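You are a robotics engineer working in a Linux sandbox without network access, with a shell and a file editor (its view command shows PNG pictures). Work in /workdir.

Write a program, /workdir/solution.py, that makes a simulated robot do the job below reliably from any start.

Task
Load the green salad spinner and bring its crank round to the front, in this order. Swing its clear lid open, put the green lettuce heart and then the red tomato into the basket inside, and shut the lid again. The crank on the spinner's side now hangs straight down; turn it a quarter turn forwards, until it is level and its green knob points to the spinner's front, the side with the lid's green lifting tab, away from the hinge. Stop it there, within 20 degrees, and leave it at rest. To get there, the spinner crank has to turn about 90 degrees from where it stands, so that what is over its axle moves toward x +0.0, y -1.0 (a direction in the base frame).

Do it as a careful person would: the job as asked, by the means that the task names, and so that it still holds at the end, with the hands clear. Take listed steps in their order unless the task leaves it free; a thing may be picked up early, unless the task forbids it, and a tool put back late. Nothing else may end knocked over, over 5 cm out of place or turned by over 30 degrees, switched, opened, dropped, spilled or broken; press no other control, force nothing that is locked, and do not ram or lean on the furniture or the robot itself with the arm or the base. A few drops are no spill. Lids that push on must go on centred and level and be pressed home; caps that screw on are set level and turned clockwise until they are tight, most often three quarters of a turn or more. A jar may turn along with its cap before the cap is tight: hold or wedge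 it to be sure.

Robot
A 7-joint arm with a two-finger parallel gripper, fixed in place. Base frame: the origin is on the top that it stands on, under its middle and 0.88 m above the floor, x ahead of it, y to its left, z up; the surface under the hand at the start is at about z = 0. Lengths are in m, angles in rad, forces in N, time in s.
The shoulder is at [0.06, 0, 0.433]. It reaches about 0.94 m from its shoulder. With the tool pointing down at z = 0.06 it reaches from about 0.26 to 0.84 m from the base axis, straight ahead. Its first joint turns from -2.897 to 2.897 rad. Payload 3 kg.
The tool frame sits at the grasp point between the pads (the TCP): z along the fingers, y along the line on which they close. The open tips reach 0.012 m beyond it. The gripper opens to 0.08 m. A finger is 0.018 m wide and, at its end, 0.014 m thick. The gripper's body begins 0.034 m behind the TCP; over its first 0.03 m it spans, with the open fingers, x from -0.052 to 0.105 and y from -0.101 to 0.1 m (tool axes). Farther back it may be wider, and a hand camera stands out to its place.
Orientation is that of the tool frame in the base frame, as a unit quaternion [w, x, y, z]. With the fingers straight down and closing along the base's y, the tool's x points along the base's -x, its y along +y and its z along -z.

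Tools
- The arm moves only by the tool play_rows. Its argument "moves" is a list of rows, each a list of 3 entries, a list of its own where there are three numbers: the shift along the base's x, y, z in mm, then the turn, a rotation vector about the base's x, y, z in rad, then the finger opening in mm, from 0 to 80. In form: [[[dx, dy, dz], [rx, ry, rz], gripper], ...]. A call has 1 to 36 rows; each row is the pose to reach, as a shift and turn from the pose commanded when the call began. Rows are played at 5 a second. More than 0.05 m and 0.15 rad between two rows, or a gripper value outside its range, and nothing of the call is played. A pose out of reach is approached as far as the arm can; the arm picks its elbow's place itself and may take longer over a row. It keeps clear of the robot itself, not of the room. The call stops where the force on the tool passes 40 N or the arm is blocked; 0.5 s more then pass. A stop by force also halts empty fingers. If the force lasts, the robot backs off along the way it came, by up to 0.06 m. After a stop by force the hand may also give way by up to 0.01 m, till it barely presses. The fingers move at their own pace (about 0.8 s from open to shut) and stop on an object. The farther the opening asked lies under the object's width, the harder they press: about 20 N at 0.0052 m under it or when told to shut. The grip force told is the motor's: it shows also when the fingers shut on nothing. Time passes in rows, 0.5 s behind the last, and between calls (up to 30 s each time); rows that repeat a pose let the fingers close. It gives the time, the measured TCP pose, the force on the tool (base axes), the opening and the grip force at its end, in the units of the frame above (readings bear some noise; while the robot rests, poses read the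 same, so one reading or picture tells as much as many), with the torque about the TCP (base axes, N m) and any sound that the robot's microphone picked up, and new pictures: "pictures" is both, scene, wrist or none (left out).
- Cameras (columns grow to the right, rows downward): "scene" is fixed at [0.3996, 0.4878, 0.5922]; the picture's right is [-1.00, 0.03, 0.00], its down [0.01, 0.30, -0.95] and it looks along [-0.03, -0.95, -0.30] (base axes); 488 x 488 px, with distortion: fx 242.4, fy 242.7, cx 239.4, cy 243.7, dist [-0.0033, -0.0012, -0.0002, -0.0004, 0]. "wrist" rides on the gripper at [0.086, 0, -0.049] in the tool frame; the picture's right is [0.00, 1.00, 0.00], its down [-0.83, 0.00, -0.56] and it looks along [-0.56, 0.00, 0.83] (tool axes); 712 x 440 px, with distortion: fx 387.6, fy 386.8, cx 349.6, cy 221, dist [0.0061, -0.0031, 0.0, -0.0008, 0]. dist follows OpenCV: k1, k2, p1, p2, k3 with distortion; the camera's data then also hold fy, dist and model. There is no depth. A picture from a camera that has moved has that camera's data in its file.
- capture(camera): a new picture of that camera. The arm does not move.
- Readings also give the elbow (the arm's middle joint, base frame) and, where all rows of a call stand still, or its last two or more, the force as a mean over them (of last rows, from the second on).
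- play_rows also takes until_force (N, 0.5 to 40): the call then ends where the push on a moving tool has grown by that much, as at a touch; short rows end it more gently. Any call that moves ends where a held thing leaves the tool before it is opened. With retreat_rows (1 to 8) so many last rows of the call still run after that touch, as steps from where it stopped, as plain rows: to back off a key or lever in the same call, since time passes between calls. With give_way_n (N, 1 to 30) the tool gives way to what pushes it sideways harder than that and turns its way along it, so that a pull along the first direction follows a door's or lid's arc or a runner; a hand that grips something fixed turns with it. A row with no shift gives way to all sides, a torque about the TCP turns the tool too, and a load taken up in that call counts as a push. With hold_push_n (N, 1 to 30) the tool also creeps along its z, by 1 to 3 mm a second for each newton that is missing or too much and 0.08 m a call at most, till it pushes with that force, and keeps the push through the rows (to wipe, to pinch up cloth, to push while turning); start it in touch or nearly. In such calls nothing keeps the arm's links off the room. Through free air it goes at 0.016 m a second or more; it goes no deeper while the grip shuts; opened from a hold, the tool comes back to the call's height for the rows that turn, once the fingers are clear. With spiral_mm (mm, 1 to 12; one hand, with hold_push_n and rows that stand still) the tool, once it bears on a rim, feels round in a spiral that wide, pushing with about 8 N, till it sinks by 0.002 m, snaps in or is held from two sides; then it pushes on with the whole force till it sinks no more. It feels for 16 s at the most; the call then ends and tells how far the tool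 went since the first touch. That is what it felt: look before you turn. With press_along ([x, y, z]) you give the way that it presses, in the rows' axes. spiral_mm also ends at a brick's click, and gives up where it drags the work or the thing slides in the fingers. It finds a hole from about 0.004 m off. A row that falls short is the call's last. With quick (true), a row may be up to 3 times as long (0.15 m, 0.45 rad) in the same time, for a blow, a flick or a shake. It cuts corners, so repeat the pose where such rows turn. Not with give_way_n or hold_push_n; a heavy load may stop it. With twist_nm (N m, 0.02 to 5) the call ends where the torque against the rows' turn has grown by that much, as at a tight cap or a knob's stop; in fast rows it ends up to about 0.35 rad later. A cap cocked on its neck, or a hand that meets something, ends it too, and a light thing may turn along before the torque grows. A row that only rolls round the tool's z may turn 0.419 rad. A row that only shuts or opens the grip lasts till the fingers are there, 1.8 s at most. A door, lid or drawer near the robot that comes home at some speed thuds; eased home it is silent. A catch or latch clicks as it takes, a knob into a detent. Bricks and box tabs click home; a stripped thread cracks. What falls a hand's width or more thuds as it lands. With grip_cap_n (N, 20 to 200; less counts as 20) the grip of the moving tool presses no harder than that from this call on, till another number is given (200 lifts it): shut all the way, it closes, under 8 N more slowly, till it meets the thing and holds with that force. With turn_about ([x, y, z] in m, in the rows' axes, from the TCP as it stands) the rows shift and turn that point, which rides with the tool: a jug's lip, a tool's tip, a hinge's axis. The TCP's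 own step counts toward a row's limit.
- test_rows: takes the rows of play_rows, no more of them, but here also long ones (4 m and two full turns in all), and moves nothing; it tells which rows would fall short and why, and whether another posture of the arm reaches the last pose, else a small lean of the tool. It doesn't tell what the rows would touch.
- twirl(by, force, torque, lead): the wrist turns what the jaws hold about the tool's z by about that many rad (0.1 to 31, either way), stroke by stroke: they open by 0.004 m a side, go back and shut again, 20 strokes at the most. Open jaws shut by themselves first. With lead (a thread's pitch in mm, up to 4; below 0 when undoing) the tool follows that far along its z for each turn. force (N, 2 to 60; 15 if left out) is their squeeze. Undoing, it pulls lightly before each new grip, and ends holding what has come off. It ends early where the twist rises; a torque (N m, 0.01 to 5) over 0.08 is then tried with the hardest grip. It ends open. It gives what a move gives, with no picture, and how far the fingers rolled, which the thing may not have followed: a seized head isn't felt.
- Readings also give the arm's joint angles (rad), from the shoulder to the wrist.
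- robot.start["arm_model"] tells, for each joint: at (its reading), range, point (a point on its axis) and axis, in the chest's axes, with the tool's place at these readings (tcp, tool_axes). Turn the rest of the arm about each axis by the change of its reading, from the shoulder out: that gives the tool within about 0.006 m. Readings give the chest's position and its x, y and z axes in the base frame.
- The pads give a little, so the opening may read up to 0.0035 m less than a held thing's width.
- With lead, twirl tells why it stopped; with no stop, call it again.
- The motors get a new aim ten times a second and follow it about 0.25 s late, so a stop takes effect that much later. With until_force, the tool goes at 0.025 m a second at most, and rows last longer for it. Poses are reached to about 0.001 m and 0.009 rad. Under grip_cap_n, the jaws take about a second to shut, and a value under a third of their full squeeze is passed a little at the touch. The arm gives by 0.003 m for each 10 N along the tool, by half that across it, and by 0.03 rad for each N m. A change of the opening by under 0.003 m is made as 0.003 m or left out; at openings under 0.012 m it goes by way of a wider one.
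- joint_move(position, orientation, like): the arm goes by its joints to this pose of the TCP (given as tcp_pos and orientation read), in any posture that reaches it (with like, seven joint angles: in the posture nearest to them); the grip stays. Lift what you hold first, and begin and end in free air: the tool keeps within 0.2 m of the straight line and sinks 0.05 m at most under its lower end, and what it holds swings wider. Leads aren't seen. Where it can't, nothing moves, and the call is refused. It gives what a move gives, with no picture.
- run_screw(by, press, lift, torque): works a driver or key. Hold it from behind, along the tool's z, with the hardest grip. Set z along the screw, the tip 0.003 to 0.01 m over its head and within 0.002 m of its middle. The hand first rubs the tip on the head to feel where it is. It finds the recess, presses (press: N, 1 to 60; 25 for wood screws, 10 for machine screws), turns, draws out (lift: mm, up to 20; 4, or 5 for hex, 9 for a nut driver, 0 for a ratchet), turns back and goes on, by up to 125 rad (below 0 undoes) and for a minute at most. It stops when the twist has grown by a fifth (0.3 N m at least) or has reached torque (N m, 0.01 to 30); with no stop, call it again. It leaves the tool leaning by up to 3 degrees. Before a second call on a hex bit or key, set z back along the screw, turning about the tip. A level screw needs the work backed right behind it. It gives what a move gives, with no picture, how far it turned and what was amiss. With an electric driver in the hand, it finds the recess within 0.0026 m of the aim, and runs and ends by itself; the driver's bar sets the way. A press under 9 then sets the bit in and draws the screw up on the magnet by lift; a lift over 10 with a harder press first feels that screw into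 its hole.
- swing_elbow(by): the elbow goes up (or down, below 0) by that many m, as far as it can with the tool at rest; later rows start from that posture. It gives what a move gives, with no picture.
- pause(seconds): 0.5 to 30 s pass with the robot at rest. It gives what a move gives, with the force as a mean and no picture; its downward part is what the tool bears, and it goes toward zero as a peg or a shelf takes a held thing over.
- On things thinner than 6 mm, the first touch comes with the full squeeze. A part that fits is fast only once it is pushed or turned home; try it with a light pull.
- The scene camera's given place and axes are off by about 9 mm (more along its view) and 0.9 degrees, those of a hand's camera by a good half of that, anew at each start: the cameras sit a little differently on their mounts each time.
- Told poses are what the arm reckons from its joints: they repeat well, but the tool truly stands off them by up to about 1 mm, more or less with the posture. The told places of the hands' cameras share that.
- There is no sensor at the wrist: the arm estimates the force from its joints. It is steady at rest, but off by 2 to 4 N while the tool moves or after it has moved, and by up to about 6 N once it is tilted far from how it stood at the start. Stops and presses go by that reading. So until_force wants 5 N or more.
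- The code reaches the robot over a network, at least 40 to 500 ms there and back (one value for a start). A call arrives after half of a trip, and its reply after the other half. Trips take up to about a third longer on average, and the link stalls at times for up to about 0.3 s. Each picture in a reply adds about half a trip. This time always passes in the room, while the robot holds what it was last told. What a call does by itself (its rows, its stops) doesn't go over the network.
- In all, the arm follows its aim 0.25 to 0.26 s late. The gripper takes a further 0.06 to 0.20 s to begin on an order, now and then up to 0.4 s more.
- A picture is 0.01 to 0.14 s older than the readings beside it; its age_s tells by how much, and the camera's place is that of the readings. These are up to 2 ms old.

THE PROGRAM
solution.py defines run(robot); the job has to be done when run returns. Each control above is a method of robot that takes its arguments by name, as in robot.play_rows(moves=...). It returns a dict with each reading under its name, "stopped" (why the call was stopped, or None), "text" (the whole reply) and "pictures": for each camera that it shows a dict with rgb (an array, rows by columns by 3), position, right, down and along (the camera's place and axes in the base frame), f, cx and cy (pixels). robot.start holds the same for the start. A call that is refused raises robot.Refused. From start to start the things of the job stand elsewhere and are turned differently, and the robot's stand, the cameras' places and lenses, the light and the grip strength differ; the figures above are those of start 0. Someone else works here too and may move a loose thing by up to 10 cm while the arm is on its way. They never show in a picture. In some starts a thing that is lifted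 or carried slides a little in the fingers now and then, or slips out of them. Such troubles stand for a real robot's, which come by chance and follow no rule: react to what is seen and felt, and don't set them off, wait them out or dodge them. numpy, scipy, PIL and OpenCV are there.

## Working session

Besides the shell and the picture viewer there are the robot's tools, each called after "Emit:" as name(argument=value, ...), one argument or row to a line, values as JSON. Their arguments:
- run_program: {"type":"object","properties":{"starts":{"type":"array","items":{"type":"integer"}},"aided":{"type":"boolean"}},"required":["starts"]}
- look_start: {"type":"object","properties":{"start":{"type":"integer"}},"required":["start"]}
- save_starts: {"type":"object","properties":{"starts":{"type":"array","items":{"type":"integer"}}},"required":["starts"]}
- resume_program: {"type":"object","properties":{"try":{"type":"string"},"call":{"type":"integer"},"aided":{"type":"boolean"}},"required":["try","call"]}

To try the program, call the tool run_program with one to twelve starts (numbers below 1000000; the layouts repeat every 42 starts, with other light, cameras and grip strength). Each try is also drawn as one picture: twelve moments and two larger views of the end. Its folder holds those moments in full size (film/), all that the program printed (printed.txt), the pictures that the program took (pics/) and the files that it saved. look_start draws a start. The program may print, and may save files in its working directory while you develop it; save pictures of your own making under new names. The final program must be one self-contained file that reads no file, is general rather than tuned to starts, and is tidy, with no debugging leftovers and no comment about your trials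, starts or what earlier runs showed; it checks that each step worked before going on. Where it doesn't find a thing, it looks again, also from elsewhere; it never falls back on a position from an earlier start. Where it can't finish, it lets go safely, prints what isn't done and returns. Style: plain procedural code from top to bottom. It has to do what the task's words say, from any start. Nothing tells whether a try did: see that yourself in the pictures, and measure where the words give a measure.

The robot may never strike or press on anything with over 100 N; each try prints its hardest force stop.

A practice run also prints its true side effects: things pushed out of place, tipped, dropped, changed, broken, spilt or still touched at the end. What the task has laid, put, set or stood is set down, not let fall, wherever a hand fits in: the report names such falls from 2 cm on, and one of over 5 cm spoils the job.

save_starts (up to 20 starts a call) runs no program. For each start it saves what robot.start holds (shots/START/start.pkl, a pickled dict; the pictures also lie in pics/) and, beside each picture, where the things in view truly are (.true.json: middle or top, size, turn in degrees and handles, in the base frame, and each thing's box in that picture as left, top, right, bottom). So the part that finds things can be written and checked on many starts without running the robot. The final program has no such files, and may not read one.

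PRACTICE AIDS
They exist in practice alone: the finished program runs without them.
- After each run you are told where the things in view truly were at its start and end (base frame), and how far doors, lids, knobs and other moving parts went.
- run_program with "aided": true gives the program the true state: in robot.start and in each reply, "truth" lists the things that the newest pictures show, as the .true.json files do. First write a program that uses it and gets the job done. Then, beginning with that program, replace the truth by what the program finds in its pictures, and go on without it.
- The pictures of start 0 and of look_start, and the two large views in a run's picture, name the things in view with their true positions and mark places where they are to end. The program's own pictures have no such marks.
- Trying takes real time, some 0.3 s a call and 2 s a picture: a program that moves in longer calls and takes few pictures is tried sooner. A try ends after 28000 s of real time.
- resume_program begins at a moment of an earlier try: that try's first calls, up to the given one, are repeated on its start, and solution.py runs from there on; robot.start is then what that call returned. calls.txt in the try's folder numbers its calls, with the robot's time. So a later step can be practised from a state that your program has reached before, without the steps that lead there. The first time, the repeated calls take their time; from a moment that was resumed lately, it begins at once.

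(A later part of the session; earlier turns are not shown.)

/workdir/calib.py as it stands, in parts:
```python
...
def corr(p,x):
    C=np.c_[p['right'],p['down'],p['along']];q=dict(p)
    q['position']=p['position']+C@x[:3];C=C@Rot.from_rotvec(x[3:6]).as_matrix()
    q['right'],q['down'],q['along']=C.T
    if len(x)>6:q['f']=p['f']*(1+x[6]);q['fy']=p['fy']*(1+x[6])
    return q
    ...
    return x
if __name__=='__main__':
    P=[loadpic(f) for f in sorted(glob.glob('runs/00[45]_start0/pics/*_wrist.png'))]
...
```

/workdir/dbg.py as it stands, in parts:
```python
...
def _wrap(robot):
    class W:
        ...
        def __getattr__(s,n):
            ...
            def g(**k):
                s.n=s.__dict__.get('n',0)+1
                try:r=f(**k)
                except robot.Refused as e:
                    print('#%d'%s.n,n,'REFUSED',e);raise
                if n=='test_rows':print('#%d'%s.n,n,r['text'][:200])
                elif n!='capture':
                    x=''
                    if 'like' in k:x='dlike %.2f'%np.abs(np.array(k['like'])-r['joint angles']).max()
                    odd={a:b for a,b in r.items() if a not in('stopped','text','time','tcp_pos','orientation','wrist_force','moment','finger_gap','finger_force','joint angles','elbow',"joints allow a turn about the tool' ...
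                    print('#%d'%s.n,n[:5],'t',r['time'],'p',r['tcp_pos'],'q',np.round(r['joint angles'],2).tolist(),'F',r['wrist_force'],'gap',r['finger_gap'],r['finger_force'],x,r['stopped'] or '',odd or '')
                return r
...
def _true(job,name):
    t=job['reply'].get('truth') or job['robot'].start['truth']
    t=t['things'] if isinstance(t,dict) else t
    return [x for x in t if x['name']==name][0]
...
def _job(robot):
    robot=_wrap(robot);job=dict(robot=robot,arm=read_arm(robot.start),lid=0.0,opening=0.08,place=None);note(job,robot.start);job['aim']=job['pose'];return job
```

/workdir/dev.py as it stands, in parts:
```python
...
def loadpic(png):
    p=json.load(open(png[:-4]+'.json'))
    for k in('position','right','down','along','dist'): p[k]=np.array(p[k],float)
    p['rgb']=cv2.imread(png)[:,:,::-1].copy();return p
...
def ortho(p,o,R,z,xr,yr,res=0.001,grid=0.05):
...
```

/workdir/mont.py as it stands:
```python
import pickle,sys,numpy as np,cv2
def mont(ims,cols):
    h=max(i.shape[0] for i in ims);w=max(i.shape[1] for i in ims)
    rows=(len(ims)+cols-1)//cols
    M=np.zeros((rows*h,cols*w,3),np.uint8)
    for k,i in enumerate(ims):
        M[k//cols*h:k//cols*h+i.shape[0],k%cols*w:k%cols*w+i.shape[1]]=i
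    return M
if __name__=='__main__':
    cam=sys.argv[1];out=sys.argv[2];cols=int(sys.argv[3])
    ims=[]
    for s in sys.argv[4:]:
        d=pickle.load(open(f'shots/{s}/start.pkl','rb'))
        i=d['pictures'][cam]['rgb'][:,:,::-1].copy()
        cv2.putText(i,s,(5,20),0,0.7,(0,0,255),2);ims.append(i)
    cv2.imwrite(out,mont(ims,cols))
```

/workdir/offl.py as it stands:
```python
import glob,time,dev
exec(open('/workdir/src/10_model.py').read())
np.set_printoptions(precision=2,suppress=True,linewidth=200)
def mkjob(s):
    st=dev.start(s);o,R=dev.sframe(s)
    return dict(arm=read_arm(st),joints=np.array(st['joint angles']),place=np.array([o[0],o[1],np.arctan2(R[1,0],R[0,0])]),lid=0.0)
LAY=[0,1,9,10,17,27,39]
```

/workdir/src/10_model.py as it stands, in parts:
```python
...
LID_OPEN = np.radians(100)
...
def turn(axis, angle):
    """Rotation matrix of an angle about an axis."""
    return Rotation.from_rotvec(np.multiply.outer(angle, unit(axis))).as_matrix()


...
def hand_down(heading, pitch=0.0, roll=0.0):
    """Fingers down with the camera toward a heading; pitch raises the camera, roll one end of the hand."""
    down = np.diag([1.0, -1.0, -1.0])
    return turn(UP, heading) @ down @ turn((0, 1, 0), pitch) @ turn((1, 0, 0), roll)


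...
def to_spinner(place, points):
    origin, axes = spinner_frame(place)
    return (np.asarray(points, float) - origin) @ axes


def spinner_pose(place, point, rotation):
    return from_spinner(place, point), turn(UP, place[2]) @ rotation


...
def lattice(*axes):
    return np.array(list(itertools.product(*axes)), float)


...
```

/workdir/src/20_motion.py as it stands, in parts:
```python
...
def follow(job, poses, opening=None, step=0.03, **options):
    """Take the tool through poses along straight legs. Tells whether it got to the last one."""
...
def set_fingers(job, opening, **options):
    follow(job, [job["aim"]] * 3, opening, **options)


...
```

Emit:
run_program(
  starts=[0],
  aided=true,
)

```text
start 0: the program ran to its end; ended at 43 s after 30 calls; force stops 0; side effects: none; picture: runs/007_start0/film.png
truly, at the start (base frame, m): spinner lid middle [0.28, -0.477, 0.168], turned to -0.0 degrees (shut 0.0, open 100.0); lettuce heart middle [0.183, -0.18, 0.024], turned -175.0 degrees; tomato middle [0.544, -0.093, 0.024], turned 118.0 degrees; spinner crank middle [0.08, -0.48, 0.042], turned to 90.0 degrees (shut 0.0, open 360.0); vanilla bottle middle [-0.113, -0.516, 0.735], turned 175.0 degrees; pumpkin can middle [-0.007, -0.535, 0.735], turned -175.0 degrees; sprinkles jar middle [-0.197, -0.516, 0.73], turned -180.0 degrees; pumpkin can middle [0.109, -0.534, 0.735], turned -176.0 degrees; cocoa can middle [0.23, -0.535, 0.74], turned -179.0 degrees; pumpkin middle [-0.064, -0.545, 1.033], turned -177.0 degrees; baking powder can middle [0.339, -0.529, 0.725], turned 177.0 degrees
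truly, at the end (base frame, m): spinner lid middle [0.28, -0.632, 0.291], turned to 98.4 degrees (shut 0.0, open 100.0); lettuce heart middle [0.183, -0.18, 0.024], turned -175.0 degrees; spinner basket inside top [0.281, -0.486, 0.049], turned 90.0 degrees; tomato middle [0.544, -0.093, 0.024], turned 118.0 degrees; spinner crank middle [0.082, -0.485, 0.042], turned to 90.0 degrees (shut 0.0, open 360.0); spinner basket middle [0.281, -0.486, 0.085], turned to 450.0 degrees (shut 0.0, open 360.0); salad spinner middle [0.255, -0.496, 0.085], turned 180.0 degrees; citrus press lever middle [0.56, -0.508, 0.367], turned to -74.9 degrees (shut -75.0, open 6.0); orange half middle [0.265, -0.238, 0.024], turned 180.0 degrees; lever citrus press middle [0.56, -0.475, 0.118], turned 180.0 degrees; chopping board middle [0.3, -0.218, 0.004], turned 180.0 degrees; orange half middle [0.425, -0.238, 0.024], turned 180.0 degrees; orange half middle [0.345, -0.198, 0.024], turned 180.0 degrees; juice glass middle [0.58, -0.28, 0.043], turned 180.0 degrees; side plate middle [0.0, -0.23, 0.011], turned 180.0 degrees; hand coffee mill middle [-0.12, -0.52, 0.095], turned 180.0 degrees
truly, parts that move: spinner lid turns from 0 (shut) to 100 (open) degrees: -0 at the start, -0 to 98.4 on the way, 98.4 at the end; spinner crank turns from 0 (shut) to 360 (open) degrees: 90 at the start, 90 to 90 on the way, 90 at the end; coffee mill crank turns from 0 (shut) to 360 (open) degrees: 0.7 at the start, 0.7 to 0.7 on the way, 0.7 at the end; coffee mill drawer slides from 0 (shut) to 85 (open) mm: 0 at the start, 0 to 0 on the way, 0 at the end; spinner basket turns from 0 (shut) to 360 (open) degrees: 450 at the start, 450 to 450 on the way, 450 at the end; citrus press lever turns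 from -75 (shut) to 6 (open) degrees: -74.9 at the start, -74.9 to -74.9 on the way, -74.9 at the end; baking bench third drawer slides from 0 (shut) to 360 (open) mm: 0 at the start, 0 to 0 on the way, 0 at the end
.06, -0.01, 2.76, -2.17, 0.63, -0.44] F [1.8, -0.9, -1.3] gap 0.0601 19.9   
19.6 19.9
#13 play_ t 19.3 p [0.2796, -0.3602, 0.2528] q [-0.92, -0.05, -0.01, 2.76, -2.18, 0.63, -0.44] F [0.9, -2.0, -0.8] gap 0.0659 0.1   {'mean force': [0.93, -1.9, -0.9]}
released 19.9
#14 play_ t 20.8 p [0.2796, -0.3602, 0.2527] q [-0.92, -0.05, -0.01, 2.76, -2.18, 0.63, -0.44] F [0.6, -2.4, -0.8] gap 0.0601 20.3   {'mean force': [0.87, -1.93, -0.73]}
#15 play_ t 22.2 p [0.2799, -0.3792, 0.2935] q [-0.92, -0.15, -0.02, 2.76, -2.15, 0.63, -0.52] F [1.5, -0.3, -2.6] gap 0.0601 20.3   
29.400000000000006 30.0
#16 play_ t 23.7 p [0.2797, -0.4044, 0.3293] q [-0.94, -0.19, -0.04, 2.73, -2.17, 0.65, -0.56] F [3.0, -2.9, -4.6] gap 0.0601 20.5   
39.2 39.9
#17 play_ t 25.2 p [0.2796, -0.4352, 0.361] q [-0.95, -0.2, -0.06, 2.66, -2.21, 0.66, -0.58] F [2.2, -1.7, -5.1] gap 0.0599 20.5   
49.0 49.8
#18 play_ t 26.7 p [0.28, -0.4719, 0.3873] q [-0.96, -0.16, -0.09, 2.58, -2.28, 0.67, -0.57] F [0.9, -2.8, -5.7] gap 0.0599 20.1   
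58.80000000000001 60.1
#19 play_ t 28.3 p [0.28, -0.5116, 0.4063] q [-0.97, -0.1, -0.11, 2.49, -2.36, 0.7, -0.53] F [2.1, -0.4, -6.2] gap 0.0599 19.5   
68.60000000000001 70.4
#20 play_ t 29.8 p [0.2799, -0.5541, 0.4179] q [-0.98, -0.01, -0.13, 2.38, -2.44, 0.73, -0.47] F [1.9, -1.7, -12.1] gap 0.0599 19.9   
78.4 80.6
#21 play_ t 31.3 p [0.2801, -0.5977, 0.4242] q [-0.99, 0.09, -0.15, 2.27, -2.52, 0.79, -0.41] F [-1.2, 1.5, -12.3] gap 0.0601 20.0   
88.2 91.3
#22 play_ t 32.8 p [0.2797, -0.6414, 0.4221] q [-1.09, 0.21, -0.08, 2.15, -2.58, 0.86, -0.36] F [3.6, 0.7, -12.4] gap 0.0599 19.7   
98.0 98.2
#23 play_ t 34.4 p [0.2801, -0.6423, 0.422] q [-1.09, 0.22, -0.08, 2.15, -2.6, 0.85, -0.35] F [1.9, -2.3, -3.4] gap 0.0799 0.1   {'mean force': [2.63, -2.0, -5.08]}
released 98.4
#24 play_ t 35.8 p [0.2797, -0.5613, 0.4235] q [-1.03, 0.02, -0.06, 2.41, -2.54, 0.94, -0.37] F [2.1, -3.4, -2.2] gap 0.0799 0.1   
#25 joint t 37.8 p [0.303, -0.5003, 0.3282] q [-0.96, 0.09, -0.01, 2.44, -2.03, 0.81, -0.27] F [0.8, -0.4, -0.4] gap 0.0799 0.0 dlike 0.04  
#26 joint t 39.3 p [0.3376, -0.4182, 0.2502] q [-0.82, 0.16, -0.04, 2.46, -1.52, 0.68, -0.15] F [0.7, -2.7, -0.8] gap 0.0799 0.1 dlike 0.01  
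#27 joint t 41.1 p [0.2989, -0.4418, 0.2377] q [-0.92, 0.2, -0.08, 2.39, -0.74, 0.62, 0.12] F [1.0, -0.9, -1.3] gap 0.0799 0.0 dlike 0.08  
#28 joint t 43.0 p [0.2801, -0.4796, 0.24] q [-1.12, 0.24, -0.02, 2.31, 0.01, 0.59, 0.42] F [-0.6, -0.1, -0.5] gap 0.0799 0.1 dlike 0.05  
True
```

```bash
cd /workdir
head -14 runs/007_start0/printed.txt | cut -c1-220; python3 - <<'E'
from dev import *
ims=[cv2.imread(f'runs/007_start0/pics/{k:03d}_wrist.png') for k in (6,10,17,19,21,23,24,29)] if 0 else None
fs=sorted(glob.glob('runs/007_start0/pics/*_wrist.png'));print([f[-13:-10] for f in fs])
ims=[cv2.resize(cv2.imread(fs[k]),None,fx=0.7,fy=0.7) for k in (1,3,6,8,10,12,14,15,16)]
cv2.imwrite('my/a.png',mont(ims,3))
E
```

```text
#1 play_ t 1.4 p [-0.0718, -0.3244, 0.6603] q [-1.81, -0.6, -0.09, 2.05, -0.05, 1.69, -1.89] F [-0.2, -1.2, -0.1] gap 0.0799 0.2   
[-0.95094717 -0.00282491  0.09698363  2.81743476 -2.10978299  0.57161033
 -0.40024302] 2.180625846786501
#2 joint t 4.2 p [-0.2205, -0.2509, 0.5788] q [-1.72, -0.67, -0.25, 2.38, -0.83, 1.56, -1.8] F [0.0, -0.7, -1.5] gap 0.0799 0.1 dlike 0.05  
#3 joint t 6.0 p [-0.2814, -0.2321, 0.5354] q [-1.72, -0.74, -0.35, 2.72, -1.58, 1.4, -1.73] F [-0.4, 1.0, -0.2] gap 0.0799 0.1 dlike 0.01  
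#4 joint t 7.8 p [-0.0075, -0.4441, 0.4062] q [-1.31, -0.37, -0.16, 2.77, -1.84, 0.99, -1.06] F [0.8, -1.9, -1.7] gap 0.0799 0.0 dlike 0.03  
#5 joint t 9.7 p [0.2804, -0.3022, 0.2082] q [-0.9, -0.0, 0.05, 2.82, -2.11, 0.57, -0.4] F [0.0, -2.8, 0.2] gap 0.0799 0.0 dlike 0.05  
True
#8 test_rows every row is in reach
#9 play_ t 13.2 p [0.2795, -0.3453, 0.1654] q [-0.94, 0.22, 0.01, 2.67, -2.28, 0.6, -0.27] F [2.0, -1.2, -1.4] gap 0.0799 0.1   
#10 play_ t 14.8 p [0.2798, -0.345, 0.1656] q [-0.94, 0.22, 0.01, 2.67, -2.28, 0.6, -0.27] F [1.5, -1.3, -1.3] gap 0.0601 19.9   {'mean force': [1.84, -1.16, -1.12]}
#11 play_ t 16.3 p [0.2796, -0.3489, 0.2098] q [-0.92, 0.07, 0.0, 2.73, -2.22, 0.61, -0.36] F [1.6, -2.0, -5.2] gap 0.0601 20.1   
9.8 9.9
#12 play_ t 17.8 p [0.2796, -0.3602, 0.2528] q [-0.92, -0.06, -0.01, 2.76, -2.17, 0.63, -0.44] F [1.8, -0.9, -1.3] gap 0.0601 19.9   
['000', '007', '010', '011', '012', '014', '015', '017', '019', '020', '021', '022', '024', '025', '026', '027', '028', '034']
```

View /workdir/my/a.png

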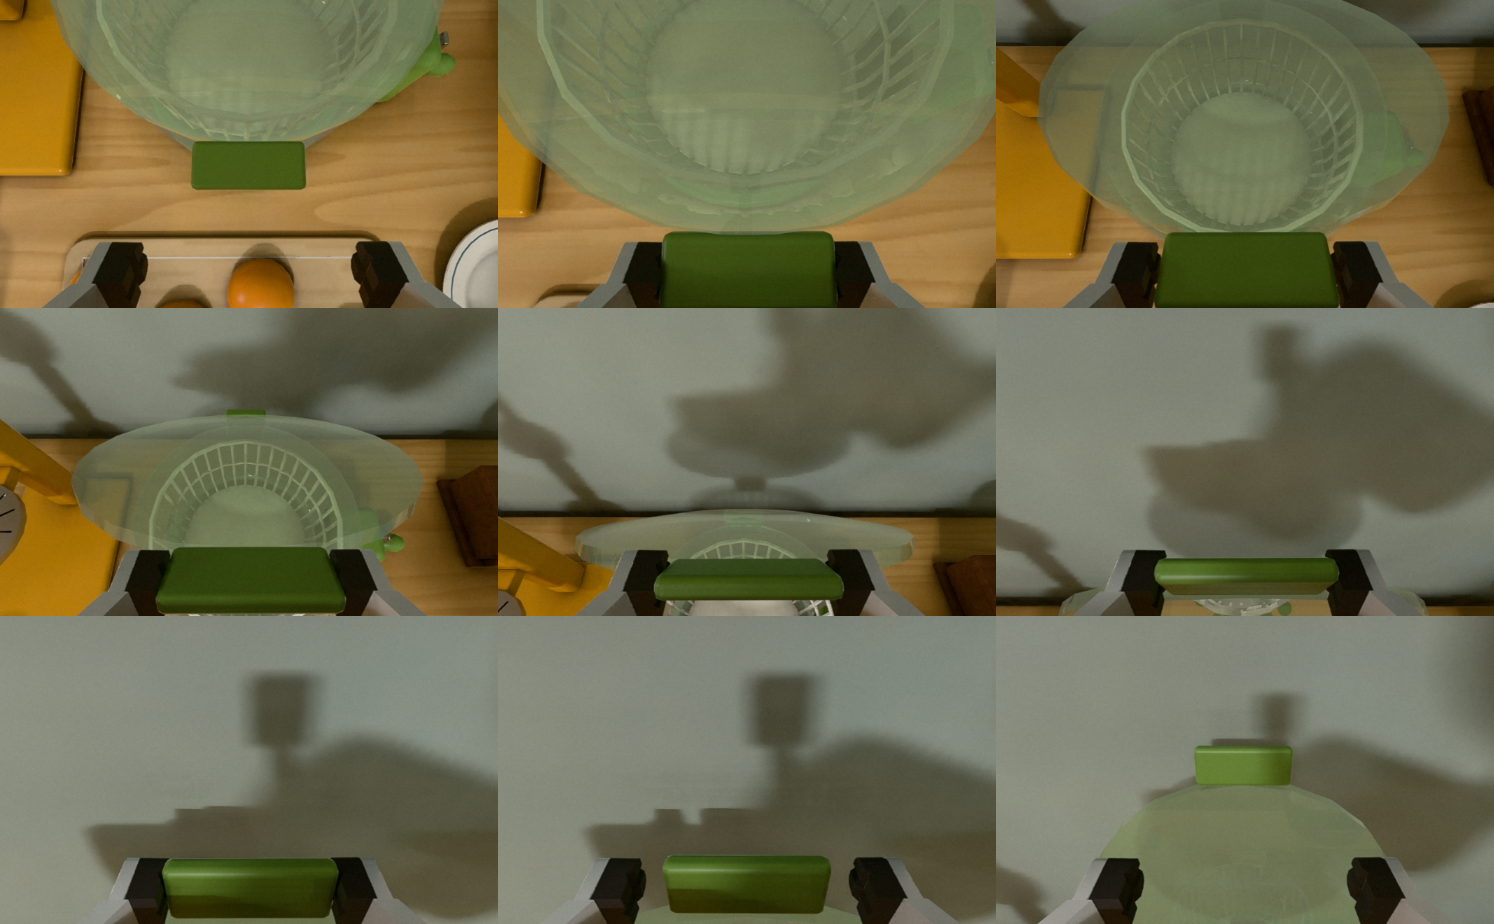

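```bash
cd /workdir; cat > exp2.py <<'E'
def run(robot):
    job=_job(robot);robot=job['robot'];job['place']=np.array([0.281,-0.486,0.012]);job['lid']=LID_OPEN
    follow(job,[spinner_pose(job['place'],(0,0.03,0.26),hand_down(np.pi/2,0.4))],pictures='wrist')
    set_fingers(job,0.05)
    for head,dx,dy in((90,0,0),(99,0,0),(90,0.004,0),(90,-0.004,0),(90,0,-0.008),(90,0,-0.016)):
        R=hand_down(np.radians(head))
        follow(job,[spinner_pose(job['place'],(dx,dy,0.145),R)])
        follow(job,[spinner_pose(job['place'],(dx,dy,0.07),R)],step=0.002,until_force=6,pictures='wrist')
        print(head,dx,dy,'local',to_spinner(job['place'],job['pose'][0]).round(4),_true(job,'salad spinner')['centre'])
        follow(job,[spinner_pose(job['place'],(dx,dy,0.145),R)])
E
cat src/10_model.py src/20_motion.py dbg.py exp2.py > solution.py; tail -5 runs/007_start0/calls.txt
```

```text
26 39.3 s joint_move
27 41.1 s joint_move
28 43.0 s joint_move
29 43.1 s capture
30 43.3 s capture
```

Emit:
resume_program(
  try="007_start0",
  call=28,
  aided=true,
)

```text
start 0: the program ran to its end; ended at 84 s after 20 calls; force stops 0; side effects: none; picture: runs/008_start0/film.png
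truly, at the start (base frame, m): spinner lid middle [0.28, -0.477, 0.168], turned to -0.0 degrees (shut 0.0, open 100.0); lettuce heart middle [0.183, -0.18, 0.024], turned -175.0 degrees; tomato middle [0.544, -0.093, 0.024], turned 118.0 degrees; spinner crank middle [0.08, -0.48, 0.042], turned to 90.0 degrees (shut 0.0, open 360.0); vanilla bottle middle [-0.113, -0.516, 0.735], turned 175.0 degrees; pumpkin can middle [-0.007, -0.535, 0.735], turned -175.0 degrees; sprinkles jar middle [-0.197, -0.516, 0.73], turned -180.0 degrees; pumpkin can middle [0.109, -0.534, 0.735], turned -176.0 degrees; cocoa can middle [0.23, -0.535, 0.74], turned -179.0 degrees; pumpkin middle [-0.064, -0.545, 1.033], turned -177.0 degrees; baking powder can middle [0.339, -0.529, 0.725], turned 177.0 degrees
truly, at the end (base frame, m): spinner lid middle [0.28, -0.633, 0.291], turned to 98.4 degrees (shut 0.0, open 100.0); lettuce heart middle [0.183, -0.18, 0.024], turned -175.0 degrees; spinner basket inside top [0.281, -0.486, 0.049], turned 90.0 degrees; tomato middle [0.544, -0.093, 0.024], turned 118.0 degrees; spinner crank middle [0.082, -0.485, 0.042], turned to 89.9 degrees (shut 0.0, open 360.0); spinner basket middle [0.281, -0.486, 0.085], turned to 449.7 degrees (shut 0.0, open 360.0); salad spinner middle [0.255, -0.496, 0.085], turned 180.0 degrees; lever citrus press middle [0.56, -0.475, 0.118], turned 180.0 degrees; orange half middle [0.265, -0.238, 0.024], turned 180.0 degrees; chopping board middle [0.3, -0.218, 0.004], turned 180.0 degrees; orange half middle [0.425, -0.238, 0.024], turned 180.0 degrees; orange half middle [0.345, -0.198, 0.024], turned 180.0 degrees; citrus press lever middle [0.56, -0.508, 0.367], turned to -74.9 degrees (shut -75.0,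 open 6.0); juice glass middle [0.58, -0.28, 0.043], turned 180.0 degrees; hand coffee mill middle [-0.12, -0.52, 0.095], turned 180.0 degrees; side plate middle [0.0, -0.23, 0.011], turned 180.0 degrees
truly, parts that move: spinner lid turns from 0 (shut) to 100 (open) degrees: -0 at the start, -0 to 98.4 on the way, 98.4 at the end; spinner crank turns from 0 (shut) to 360 (open) degrees: 90 at the start, 89.9 to 90.1 on the way, 89.9 at the end; coffee mill crank turns from 0 (shut) to 360 (open) degrees: 0.7 at the start, 0.7 to 0.7 on the way, 0.7 at the end; coffee mill drawer slides from 0 (shut) to 85 (open) mm: 0 at the start, 0 to 0 on the way, 0 at the end; spinner basket turns from 0 (shut) to 360 (open) degrees: 450 at the start, 449.6 to 450.6 on the way, 449.7 at the end; citrus press lever turns from -75 (shut) to 6 (open) degrees: -74.9 at the start, -74.9 to -74.9 on the way, -74.9 at the end; baking bench third drawer slides from 0 (shut) to 360 (open) mm: 0 at the start, 0 to 0 on the way, 0 at the end
 far along as the tool got"}
90 0.004 0 local [0.0035 0.0002 0.1141] [0.255, -0.496, 0.085]
#11 play_ t 66.1 p [0.2849, -0.4855, 0.145] q [-1.08, 0.49, -0.05, 2.25, 0.06, 0.41, 0.39] F [1.1, 0.3, -2.4] gap 0.0498 0.0   
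#12 play_ t 66.9 p [0.2775, -0.4858, 0.1451] q [-1.09, 0.48, -0.05, 2.26, 0.06, 0.4, 0.37] F [1.7, -1.1, 0.3] gap 0.0498 0.0   
#13 play_ t 71.3 p [0.2775, -0.4862, 0.114] q [-1.08, 0.57, -0.06, 2.23, 0.06, 0.35, 0.38] F [-1.0, -1.1, -0.7] gap 0.0498 0.1  stopped in row 19: the force on the tool changed by as much as was asked; the commanded pose now lies on the row's line, as far along as the tool got {'stopped in row 19': "the force on the tool changed by as much as was asked; the commanded pose now lies on the row's line, as far along as the tool got"}
90 -0.004 0 local [-0.0035 -0.0002  0.114 ] [0.255, -0.496, 0.085]
#14 play_ t 72.4 p [0.2771, -0.4855, 0.1449] q [-1.09, 0.48, -0.05, 2.26, 0.07, 0.39, 0.35] F [0.2, -1.0, -1.1] gap 0.0498 0.0   
#15 play_ t 73.2 p [0.2807, -0.4935, 0.1446] q [-1.09, 0.5, -0.05, 2.23, 0.07, 0.41, 0.35] F [1.3, 2.4, -2.1] gap 0.0498 0.2   
#16 play_ t 77.3 p [0.2809, -0.4934, 0.1153] q [-1.09, 0.58, -0.05, 2.21, 0.08, 0.35, 0.34] F [0.4, 0.2, 0.5] gap 0.0498 0.1  stopped in row 17: the force on the tool changed by as much as was asked; the commanded pose now lies on the row's line, as far along as the tool got {'stopped in row 17': "the force on the tool changed by as much as was asked; the commanded pose now lies on the row's line, as far along as the tool got"}
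90 0 -0.008 local [-0.0002 -0.0074  0.1153] [0.255, -0.496, 0.085]
#17 play_ t 78.3 p [0.2807, -0.4941, 0.1445] q [-1.08, 0.5, -0.06, 2.23, 0.08, 0.4, 0.35] F [1.1, 1.3, -1.4] gap 0.0498 0.1   
#18 play_ t 79.1 p [0.2811, -0.5025, 0.1449] q [-1.09, 0.52, -0.06, 2.2, 0.08, 0.42, 0.34] F [-1.2, 0.4, -2.0] gap 0.0498 0.0   
#19 play_ t 83.3 p [0.2811, -0.5032, 0.1155] q [-1.09, 0.59, -0.06, 2.18, 0.09, 0.37, 0.34] F [0.6, -1.5, 1.6] gap 0.0498 0.0  stopped in row 18: the force on the tool changed by as much as was asked; the commanded pose now lies on the row's line, as far along as the tool got {'stopped in row 18': "the force on the tool changed by as much as was asked; the commanded pose now lies on the row's line, as far along as the tool got"}
90 0 -0.016 local [-1.000e-04 -1.720e-02  1.155e-01] [0.255, -0.496, 0.085]
#20 play_ t 84.2 p [0.2807, -0.5012, 0.1448] q [-1.08, 0.51, -0.07, 2.2, 0.09, 0.43, 0.34] F [0.6, -0.3, -1.1] gap 0.0498 0.1
```

```bash
cd /workdir; grep local runs/008_start0/printed.txt; python3 - <<'E'
from calib import *
x=np.load('my/he0.npy')
fs=sorted(glob.glob('runs/008_start0/pics/*_wrist.png'));print([f[-13:-10] for f in fs])
fs=[f for f in fs if int(f[-13:-10])>0]
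o=np.array([0.281,-0.486,0]);R=Rot.from_rotvec([0,0,0.012]).as_matrix()
p=corr(loadpic(fs[0]),x);p2=corr(loadpic('runs/007_start0/pics/034_wrist.png'),x)
ims=[p['rgb'][:,:,::-1],cv2.imread(fs[1]),ortho(p2,o,R,0.148,(-0.14,0.14),(-0.1,0.14),0.0004,0.02),ortho(p2,o,R,0.049,(-0.14,0.14),(-0.12,0.12),0.0004,0.02)]
cv2.imwrite('my/a.png',mont(ims,2))
E
```

```text
90 0 0 local [-0.0009 -0.0004  0.1134] [0.255, -0.496, 0.085]
99 0 0 local [ 8.000e-04 -1.000e-04  1.137e-01] [0.255, -0.496, 0.085]
90 0.004 0 local [0.0035 0.0002 0.1141] [0.255, -0.496, 0.085]
90 -0.004 0 local [-0.0035 -0.0002  0.114 ] [0.255, -0.496, 0.085]
90 0 -0.008 local [-0.0002 -0.0074  0.1153] [0.255, -0.496, 0.085]
90 0 -0.016 local [-1.000e-04 -1.720e-02  1.155e-01] [0.255, -0.496, 0.085]
['037', '040', '044', '048', '052', '056', '060']
```

View /workdir/my/a.png

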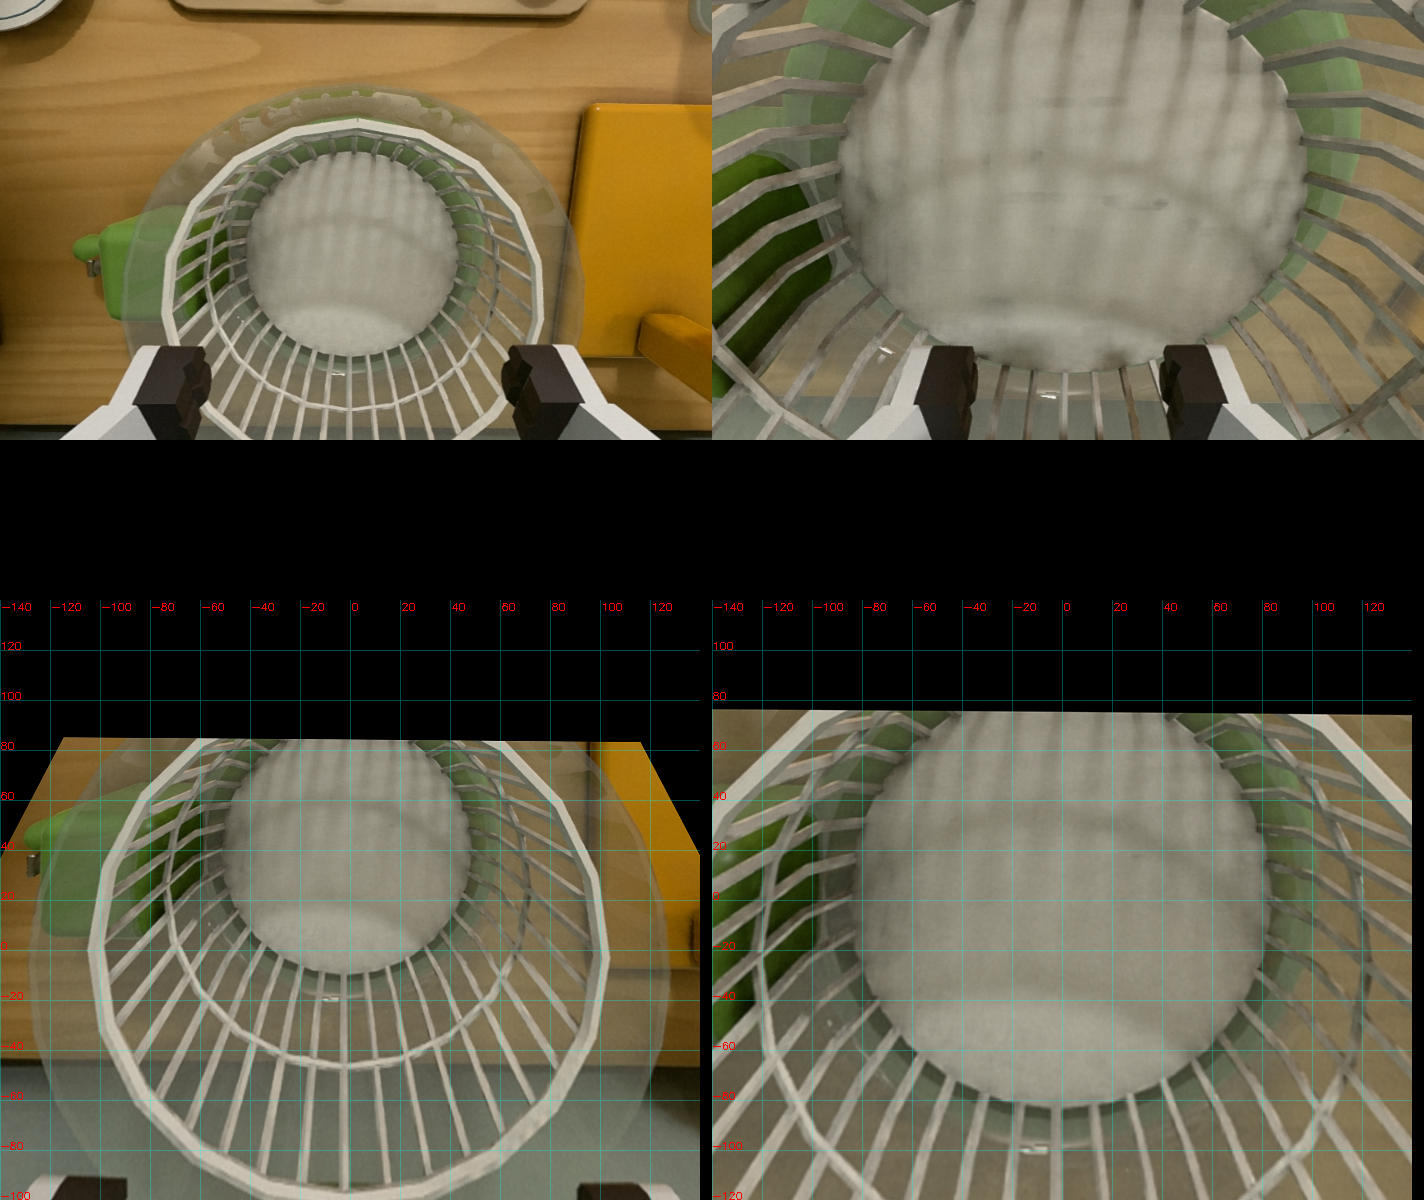

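```bash
cd /workdir
cat > basketopt.py <<'E'
from offl import *
from scipy.optimize import differential_evolution
def edges(lo,hi,n=0.008):
    P=[]
    for k in range(3):
        ax=[(lo[i],hi[i]) for i in range(3)];ax[k]=np.linspace(lo[k],hi[k],max(2,int((hi[k]-lo[k])/n)+1));P.append(lattice(*ax))
    return np.vstack(P)
def hand(op):
    h=op/2
    cam=edges((-.0125,-.0125,-.0125),(.0125,.0125,.0125))@turn((0,1,0),np.radians(-34)).T+(0.088,0,-0.052)
    slab=edges((-0.018,-0.101,-0.11),(0.018,0.1,-0.034),0.004);slab[:,0]*=1+np.clip((-slab[:,2]-0.034)/0.07,0,1)*0.3
    return np.vstack([slab,edges((-0.052,-0.016,-0.077),(-0.03,0.016,-0.043)),cam,np.linspace((0.03,0,-0.085),(0.08,0,-0.05),10),
      edges((-0.04,-0.09,-0.15),(0.04,0.044,-0.112)),
      lattice((-.009,.009),(-h-.014,h+.014),(0.012,0,-0.008)),lattice((-.01,.01),(-h-.028,h+.028),(-0.024,-0.032))])
def segd(P,a,b):
    a=np.array(a);b=np.array(b);t=np.clip((P-a)@(b-a)/((b-a)@(b-a)),0,1);return np.linalg.norm(P-a-t[:,None]*(b-a),axis=1)
def sd(P):
    Q=np.c_[np.hypot(P[:,0],P[:,1]),P[:,2]]
    prof=[(0,0.049),(0.083,0.049),(0.098,0.148),(0.113,0.148),(0.113,0.165),(0.4,0.165)]
    d=np.min([segd(Q,a,b) for a,b in zip(prof,prof[1:])],0)
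    zz=np.interp(Q[:,0],[0,0.083,0.098,0.11299,0.113,1],[0.049,0.049,0.148,0.148,0.165,0.165])
    return np.where(Q[:,1]>zz,d,-d)
if __name__=='__main__':
  for name,w,rad,ahead in(('tomato',0.06,0.03,0.005),('lettuce',0.05,0.025,0.0)):
    H=hand(w+0.008)
    for sg in(1,-1):
      for c in(0.0,0.003):
        def f(x):
            R=hand_down(np.pi/2,x[0],x[1]);p=x[2:5];it=p+R[:,2]*ahead
            cl=min(sd(H@R.T+p).min(),sd(it[None])[0]-rad+c)
            return it[2]+10*max(0,c-cl)
        r=differential_evolution(f,[(-0.5,1.0),(0,1.3) if sg>0 else (-1.3,0),(-.07,.07),(-.07,.07),(0.05,0.13)],seed=1,tol=1e-4,maxiter=200)
        print(name,sg,c,np.degrees(r.x[:2]),r.x[2:]*1000,round(r.fun,4))
E
time python3 basketopt.py
```

```text
tomato 1 0.0 [-1.62 24.22] [-40.18 -11.8   95.37] 0.0908
tomato 1 0.003 [ 3.09 23.2 ] [-38.89  -4.48 101.2 ] 0.0966
tomato -1 0.0 [ -1.73 -24.01] [ 40.4  -11.77  96.02] 0.0915
tomato -1 0.003 [  1.47 -22.46] [ 38.72  -6.46 101.93] 0.0973
lettuce 1 0.0 [ 1.34 26.04] [-44.53  -8.2   94.09] 0.0941
lettuce 1 0.003 [-1.27 23.9 ] [-41.85 -13.05 100.5 ] 0.1005
lettuce -1 0.0 [ -1.15 -25.23] [ 43.91 -12.38  94.7 ] 0.0947
lettuce -1 0.003 [ -0.94 -23.76] [ 42.02 -12.61 101.16] 0.1012
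real	0m35.153s
user	0m35.852s
sys	0m0.060s
```

```bash
cd /workdir; cat > exp2.py <<'E'
def run(robot):
    job=_job(robot);robot=job['robot'];job['place']=np.array([0.281,-0.486,0.012]);job['lid']=LID_OPEN
    set_fingers(job,0.066)
    for roll,dxs in((20,(30,35,40)),(27,(36,41,46,51)),(34,(42,47,52)),(-20,(30,35,40)),(-27,(36,41,46,51)),(-34,(42,47,52))):
        R=hand_down(np.pi/2,0,np.radians(roll))
        follow(job,[spinner_pose(job['place'],(0,0,0.2),R)])
        for dx in dxs:
            dx=-np.sign(roll)*dx/1000;dy=-0.008
            follow(job,[spinner_pose(job['place'],(dx,dy,0.16),R)])
            follow(job,[spinner_pose(job['place'],(dx,dy,0.13),R)],step=0.005,until_force=6)
            if not job['reply']['stopped']:follow(job,[spinner_pose(job['place'],(dx,dy,0.07),R)],step=0.002,until_force=6,pictures='wrist' if dx==-np.sign(roll)*dxs[1]/1000 else 'none')
            print('PROBE',roll,dx,'local',(1000*to_spinner(job['place'],job['pose'][0])).round(1).tolist(),job['reply']['wrist_force'],job['reply']['moment'])
            follow(job,[spinner_pose(job['place'],(dx,dy,0.16),R)])
        robot.capture(camera='wrist')
        follow(job,[spinner_pose(job['place'],(0,0,0.2),R)],pictures='wrist');print('PROBE',_true(job,'spinner basket')['centre'])
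E
cat src/10_model.py src/20_motion.py dbg.py exp2.py > solution.py; sed -i "s/r\['stopped'\] or '',odd or ''/(r['stopped'] or '')[:60],{a:str(b)[:80] for a,b in odd.items() if not a.startswith('stopped') and a!='mean force'} or ''/" dbg.py; cat src/10_model.py src/20_motion.py dbg.py exp2.py > solution.py; echo "    print('\\n'*1500)" >> solution.py
```

```text
(no output)
```

Emit:
resume_program(
  try="007_start0",
  call=28,
  aided=true,
)

```text
start 0: the program ran to its end; ended at 192 s after 93 calls; force stops 0; side effects: none; picture: runs/009_start0/film.png
truly, at the start (base frame, m): spinner lid middle [0.28, -0.477, 0.168], turned to -0.0 degrees (shut 0.0, open 100.0); lettuce heart middle [0.183, -0.18, 0.024], turned -175.0 degrees; tomato middle [0.544, -0.093, 0.024], turned 118.0 degrees; spinner crank middle [0.08, -0.48, 0.042], turned to 90.0 degrees (shut 0.0, open 360.0); vanilla bottle middle [-0.113, -0.516, 0.735], turned 175.0 degrees; pumpkin can middle [-0.007, -0.535, 0.735], turned -175.0 degrees; sprinkles jar middle [-0.197, -0.516, 0.73], turned -180.0 degrees; pumpkin can middle [0.109, -0.534, 0.735], turned -176.0 degrees; cocoa can middle [0.23, -0.535, 0.74], turned -179.0 degrees; pumpkin middle [-0.064, -0.545, 1.033], turned -177.0 degrees; baking powder can middle [0.339, -0.529, 0.725], turned 177.0 degrees
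truly, at the end (base frame, m): spinner lid middle [0.28, -0.633, 0.291], turned to 98.5 degrees (shut 0.0, open 100.0); lettuce heart middle [0.183, -0.18, 0.024], turned -175.0 degrees; spinner basket inside top [0.281, -0.486, 0.049], turned 84.0 degrees; tomato middle [0.544, -0.093, 0.024], turned 118.0 degrees; spinner crank middle [0.082, -0.484, 0.042], turned to 91.1 degrees (shut 0.0, open 360.0); spinner basket middle [0.281, -0.486, 0.085], turned to 455.6 degrees (shut 0.0, open 360.0); salad spinner middle [0.255, -0.496, 0.085], turned 180.0 degrees; orange half middle [0.265, -0.238, 0.024], turned 180.0 degrees; lever citrus press middle [0.56, -0.475, 0.118], turned 180.0 degrees; citrus press lever middle [0.56, -0.508, 0.367], turned to -74.9 degrees (shut -75.0, open 6.0); chopping board middle [0.3, -0.218, 0.004], turned 180.0 degrees; orange half middle [0.425, -0.238, 0.024], turned 180.0 degrees; orange half middle [0.345, -0.198, 0.024], turned 180.0 degrees; juice glass middle [0.58, -0.28, 0.043], turned 180.0 degrees; side plate middle [0.0, -0.23, 0.011], turned 180.0 degrees; hand coffee mill middle [-0.12, -0.52, 0.095], turned 180.0 degrees
truly, parts that move: spinner lid turns from 0 (shut) to 100 (open) degrees: -0 at the start, -0 to 98.5 on the way, 98.5 at the end; spinner crank turns from 0 (shut) to 360 (open) degrees: 90 at the start, 90 to 91.2 on the way, 91.1 at the end; spinner basket turns from 0 (shut) to 360 (open) degrees: 450 at the start, 450 to 456 on the way, 455.6 at the end; citrus press lever turns from -75 (shut) to 6 (open) degrees: -74.9 at the start, -74.9 to -74.9 on the way, -74.9 at the end; coffee mill drawer slides from 0 (shut) to 85 (open) mm: 0 at the start, 0 to 0 on the way, 0 at the end
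.75] F [2.2, -0.1, 1.1] gap 0.0659 0.0  stopped in row 15: the force on the tool changed by as much  
PROBE -34 0.047 local [47.0, -7.8, 104.7] [2.2, -0.1, 1.1] [-0.11, 0.31, -0.07]
#88 play_ t 186.7 p [0.3278, -0.4927, 0.1596] q [-1.44, 0.52, 0.31, 2.19, 1.11, 0.45, -0.65] F [1.4, -1.5, -0.7] gap 0.0659 0.1   
#89 play_ t 187.6 p [0.3325, -0.4935, 0.1592] q [-1.43, 0.53, 0.31, 2.18, 1.11, 0.45, -0.64] F [-0.4, 0.4, 0.8] gap 0.0659 0.0   
#90 play_ t 189.7 p [0.3324, -0.494, 0.1337] q [-1.44, 0.6, 0.32, 2.15, 1.15, 0.42, -0.7] F [-1.0, -1.7, 3.1] gap 0.0659 0.0  stopped in row 6: the force on the tool changed by as much a 
PROBE -34 0.052 local [51.3, -8.6, 133.7] [-1.0, -1.7, 3.1] [0.13, -0.03, 0.09]
#91 play_ t 190.5 p [0.333, -0.4927, 0.1598] q [-1.41, 0.52, 0.29, 2.18, 1.1, 0.44, -0.62] F [1.6, -1.6, -0.4] gap 0.0659 0.1   
#93 play_ t 191.9 p [0.2809, -0.4849, 0.1998] q [-1.46, 0.36, 0.25, 2.3, 1.06, 0.55, -0.62] F [0.6, -1.4, -1.2] gap 0.0659 0.0   
PROBE [0.281, -0.486, 0.085]
```

```bash
cd /workdir; grep PROBE runs/009_start0/printed.txt
```

```text
PROBE 20 -0.03 local [-31.0, -8.7, 103.6] [-1.3, 0.0, 0.2] [0.1, -0.03, -0.08]
PROBE 20 -0.035 local [-34.3, -7.8, 94.3] [-3.2, -0.5, 1.6] [0.13, -0.34, -0.03]
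PROBE 20 -0.04 local [-39.6, -8.0, 97.3] [2.2, -2.2, -1.0] [0.19, 0.3, -0.16]
PROBE [0.281, -0.486, 0.085]
PROBE 27 -0.036 local [-36.9, -8.0, 110.2] [-1.4, -0.1, -0.2] [0.11, -0.09, -0.17]
PROBE 27 -0.041 local [-41.0, -7.9, 104.3] [-2.9, -0.3, 1.1] [0.19, -0.31, 0.05]
PROBE 27 -0.046 local [-45.6, -9.2, 138.2] [1.1, -0.8, -1.7] [0.08, 0.26, -0.18]
PROBE 27 -0.051 local [-50.2, -7.4, 140.9] [-0.3, 2.1, 2.2] [-0.21, 0.02, -0.03]
PROBE [0.281, -0.486, 0.085]
PROBE 34 -0.042 local [-42.7, -7.6, 125.8] [-1.0, -0.3, -0.2] [0.01, -0.03, -0.13]
PROBE 34 -0.047 local [-47.1, -7.6, 133.2] [-0.6, -1.7, 1.2] [0.21, -0.05, -0.22]
PROBE 34 -0.052 local [-51.6, -8.4, 136.2] [0.6, -0.2, 1.5] [0.04, 0.04, -0.07]
PROBE [0.281, -0.486, 0.085]
PROBE -20 0.03 local [29.6, -8.5, 92.7] [-0.8, 0.6, 0.9] [-0.12, -0.05, -0.09]
PROBE -20 0.035 local [34.4, -8.2, 94.0] [-0.4, -3.0, 1.0] [0.21, -0.13, 0.04]
PROBE -20 0.04 local [39.5, -7.8, 96.9] [0.2, -1.6, 2.5] [0.18, -0.02, 0.02]
PROBE [0.282, -0.486, 0.085]
PROBE -27 0.036 local [37.3, -8.1, 98.4] [0.3, -1.1, 2.3] [0.07, 0.2, 0.14]
PROBE -27 0.041 local [40.6, -7.9, 97.8] [0.0, -2.7, 1.8] [0.23, 0.01, 0.06]
PROBE -27 0.046 local [45.8, -7.5, 109.8] [-0.1, -2.0, 0.7] [0.19, -0.06, 0.17]
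PROBE -27 0.051 local [51.0, -8.2, 140.7] [-0.4, 0.4, 0.7] [-0.03, -0.17, 0.0]
PROBE [0.281, -0.486, 0.085]
PROBE -34 0.042 local [43.0, -7.7, 108.0] [0.4, 0.0, 0.7] [-0.03, -0.03, -0.19]
PROBE -34 0.047 local [47.0, -7.8, 104.7] [2.2, -0.1, 1.1] [-0.11, 0.31, -0.07]
PROBE -34 0.052 local [51.3, -8.6, 133.7] [-1.0, -1.7, 3.1] [0.13, -0.03, 0.09]
PROBE [0.281, -0.486, 0.085]
```

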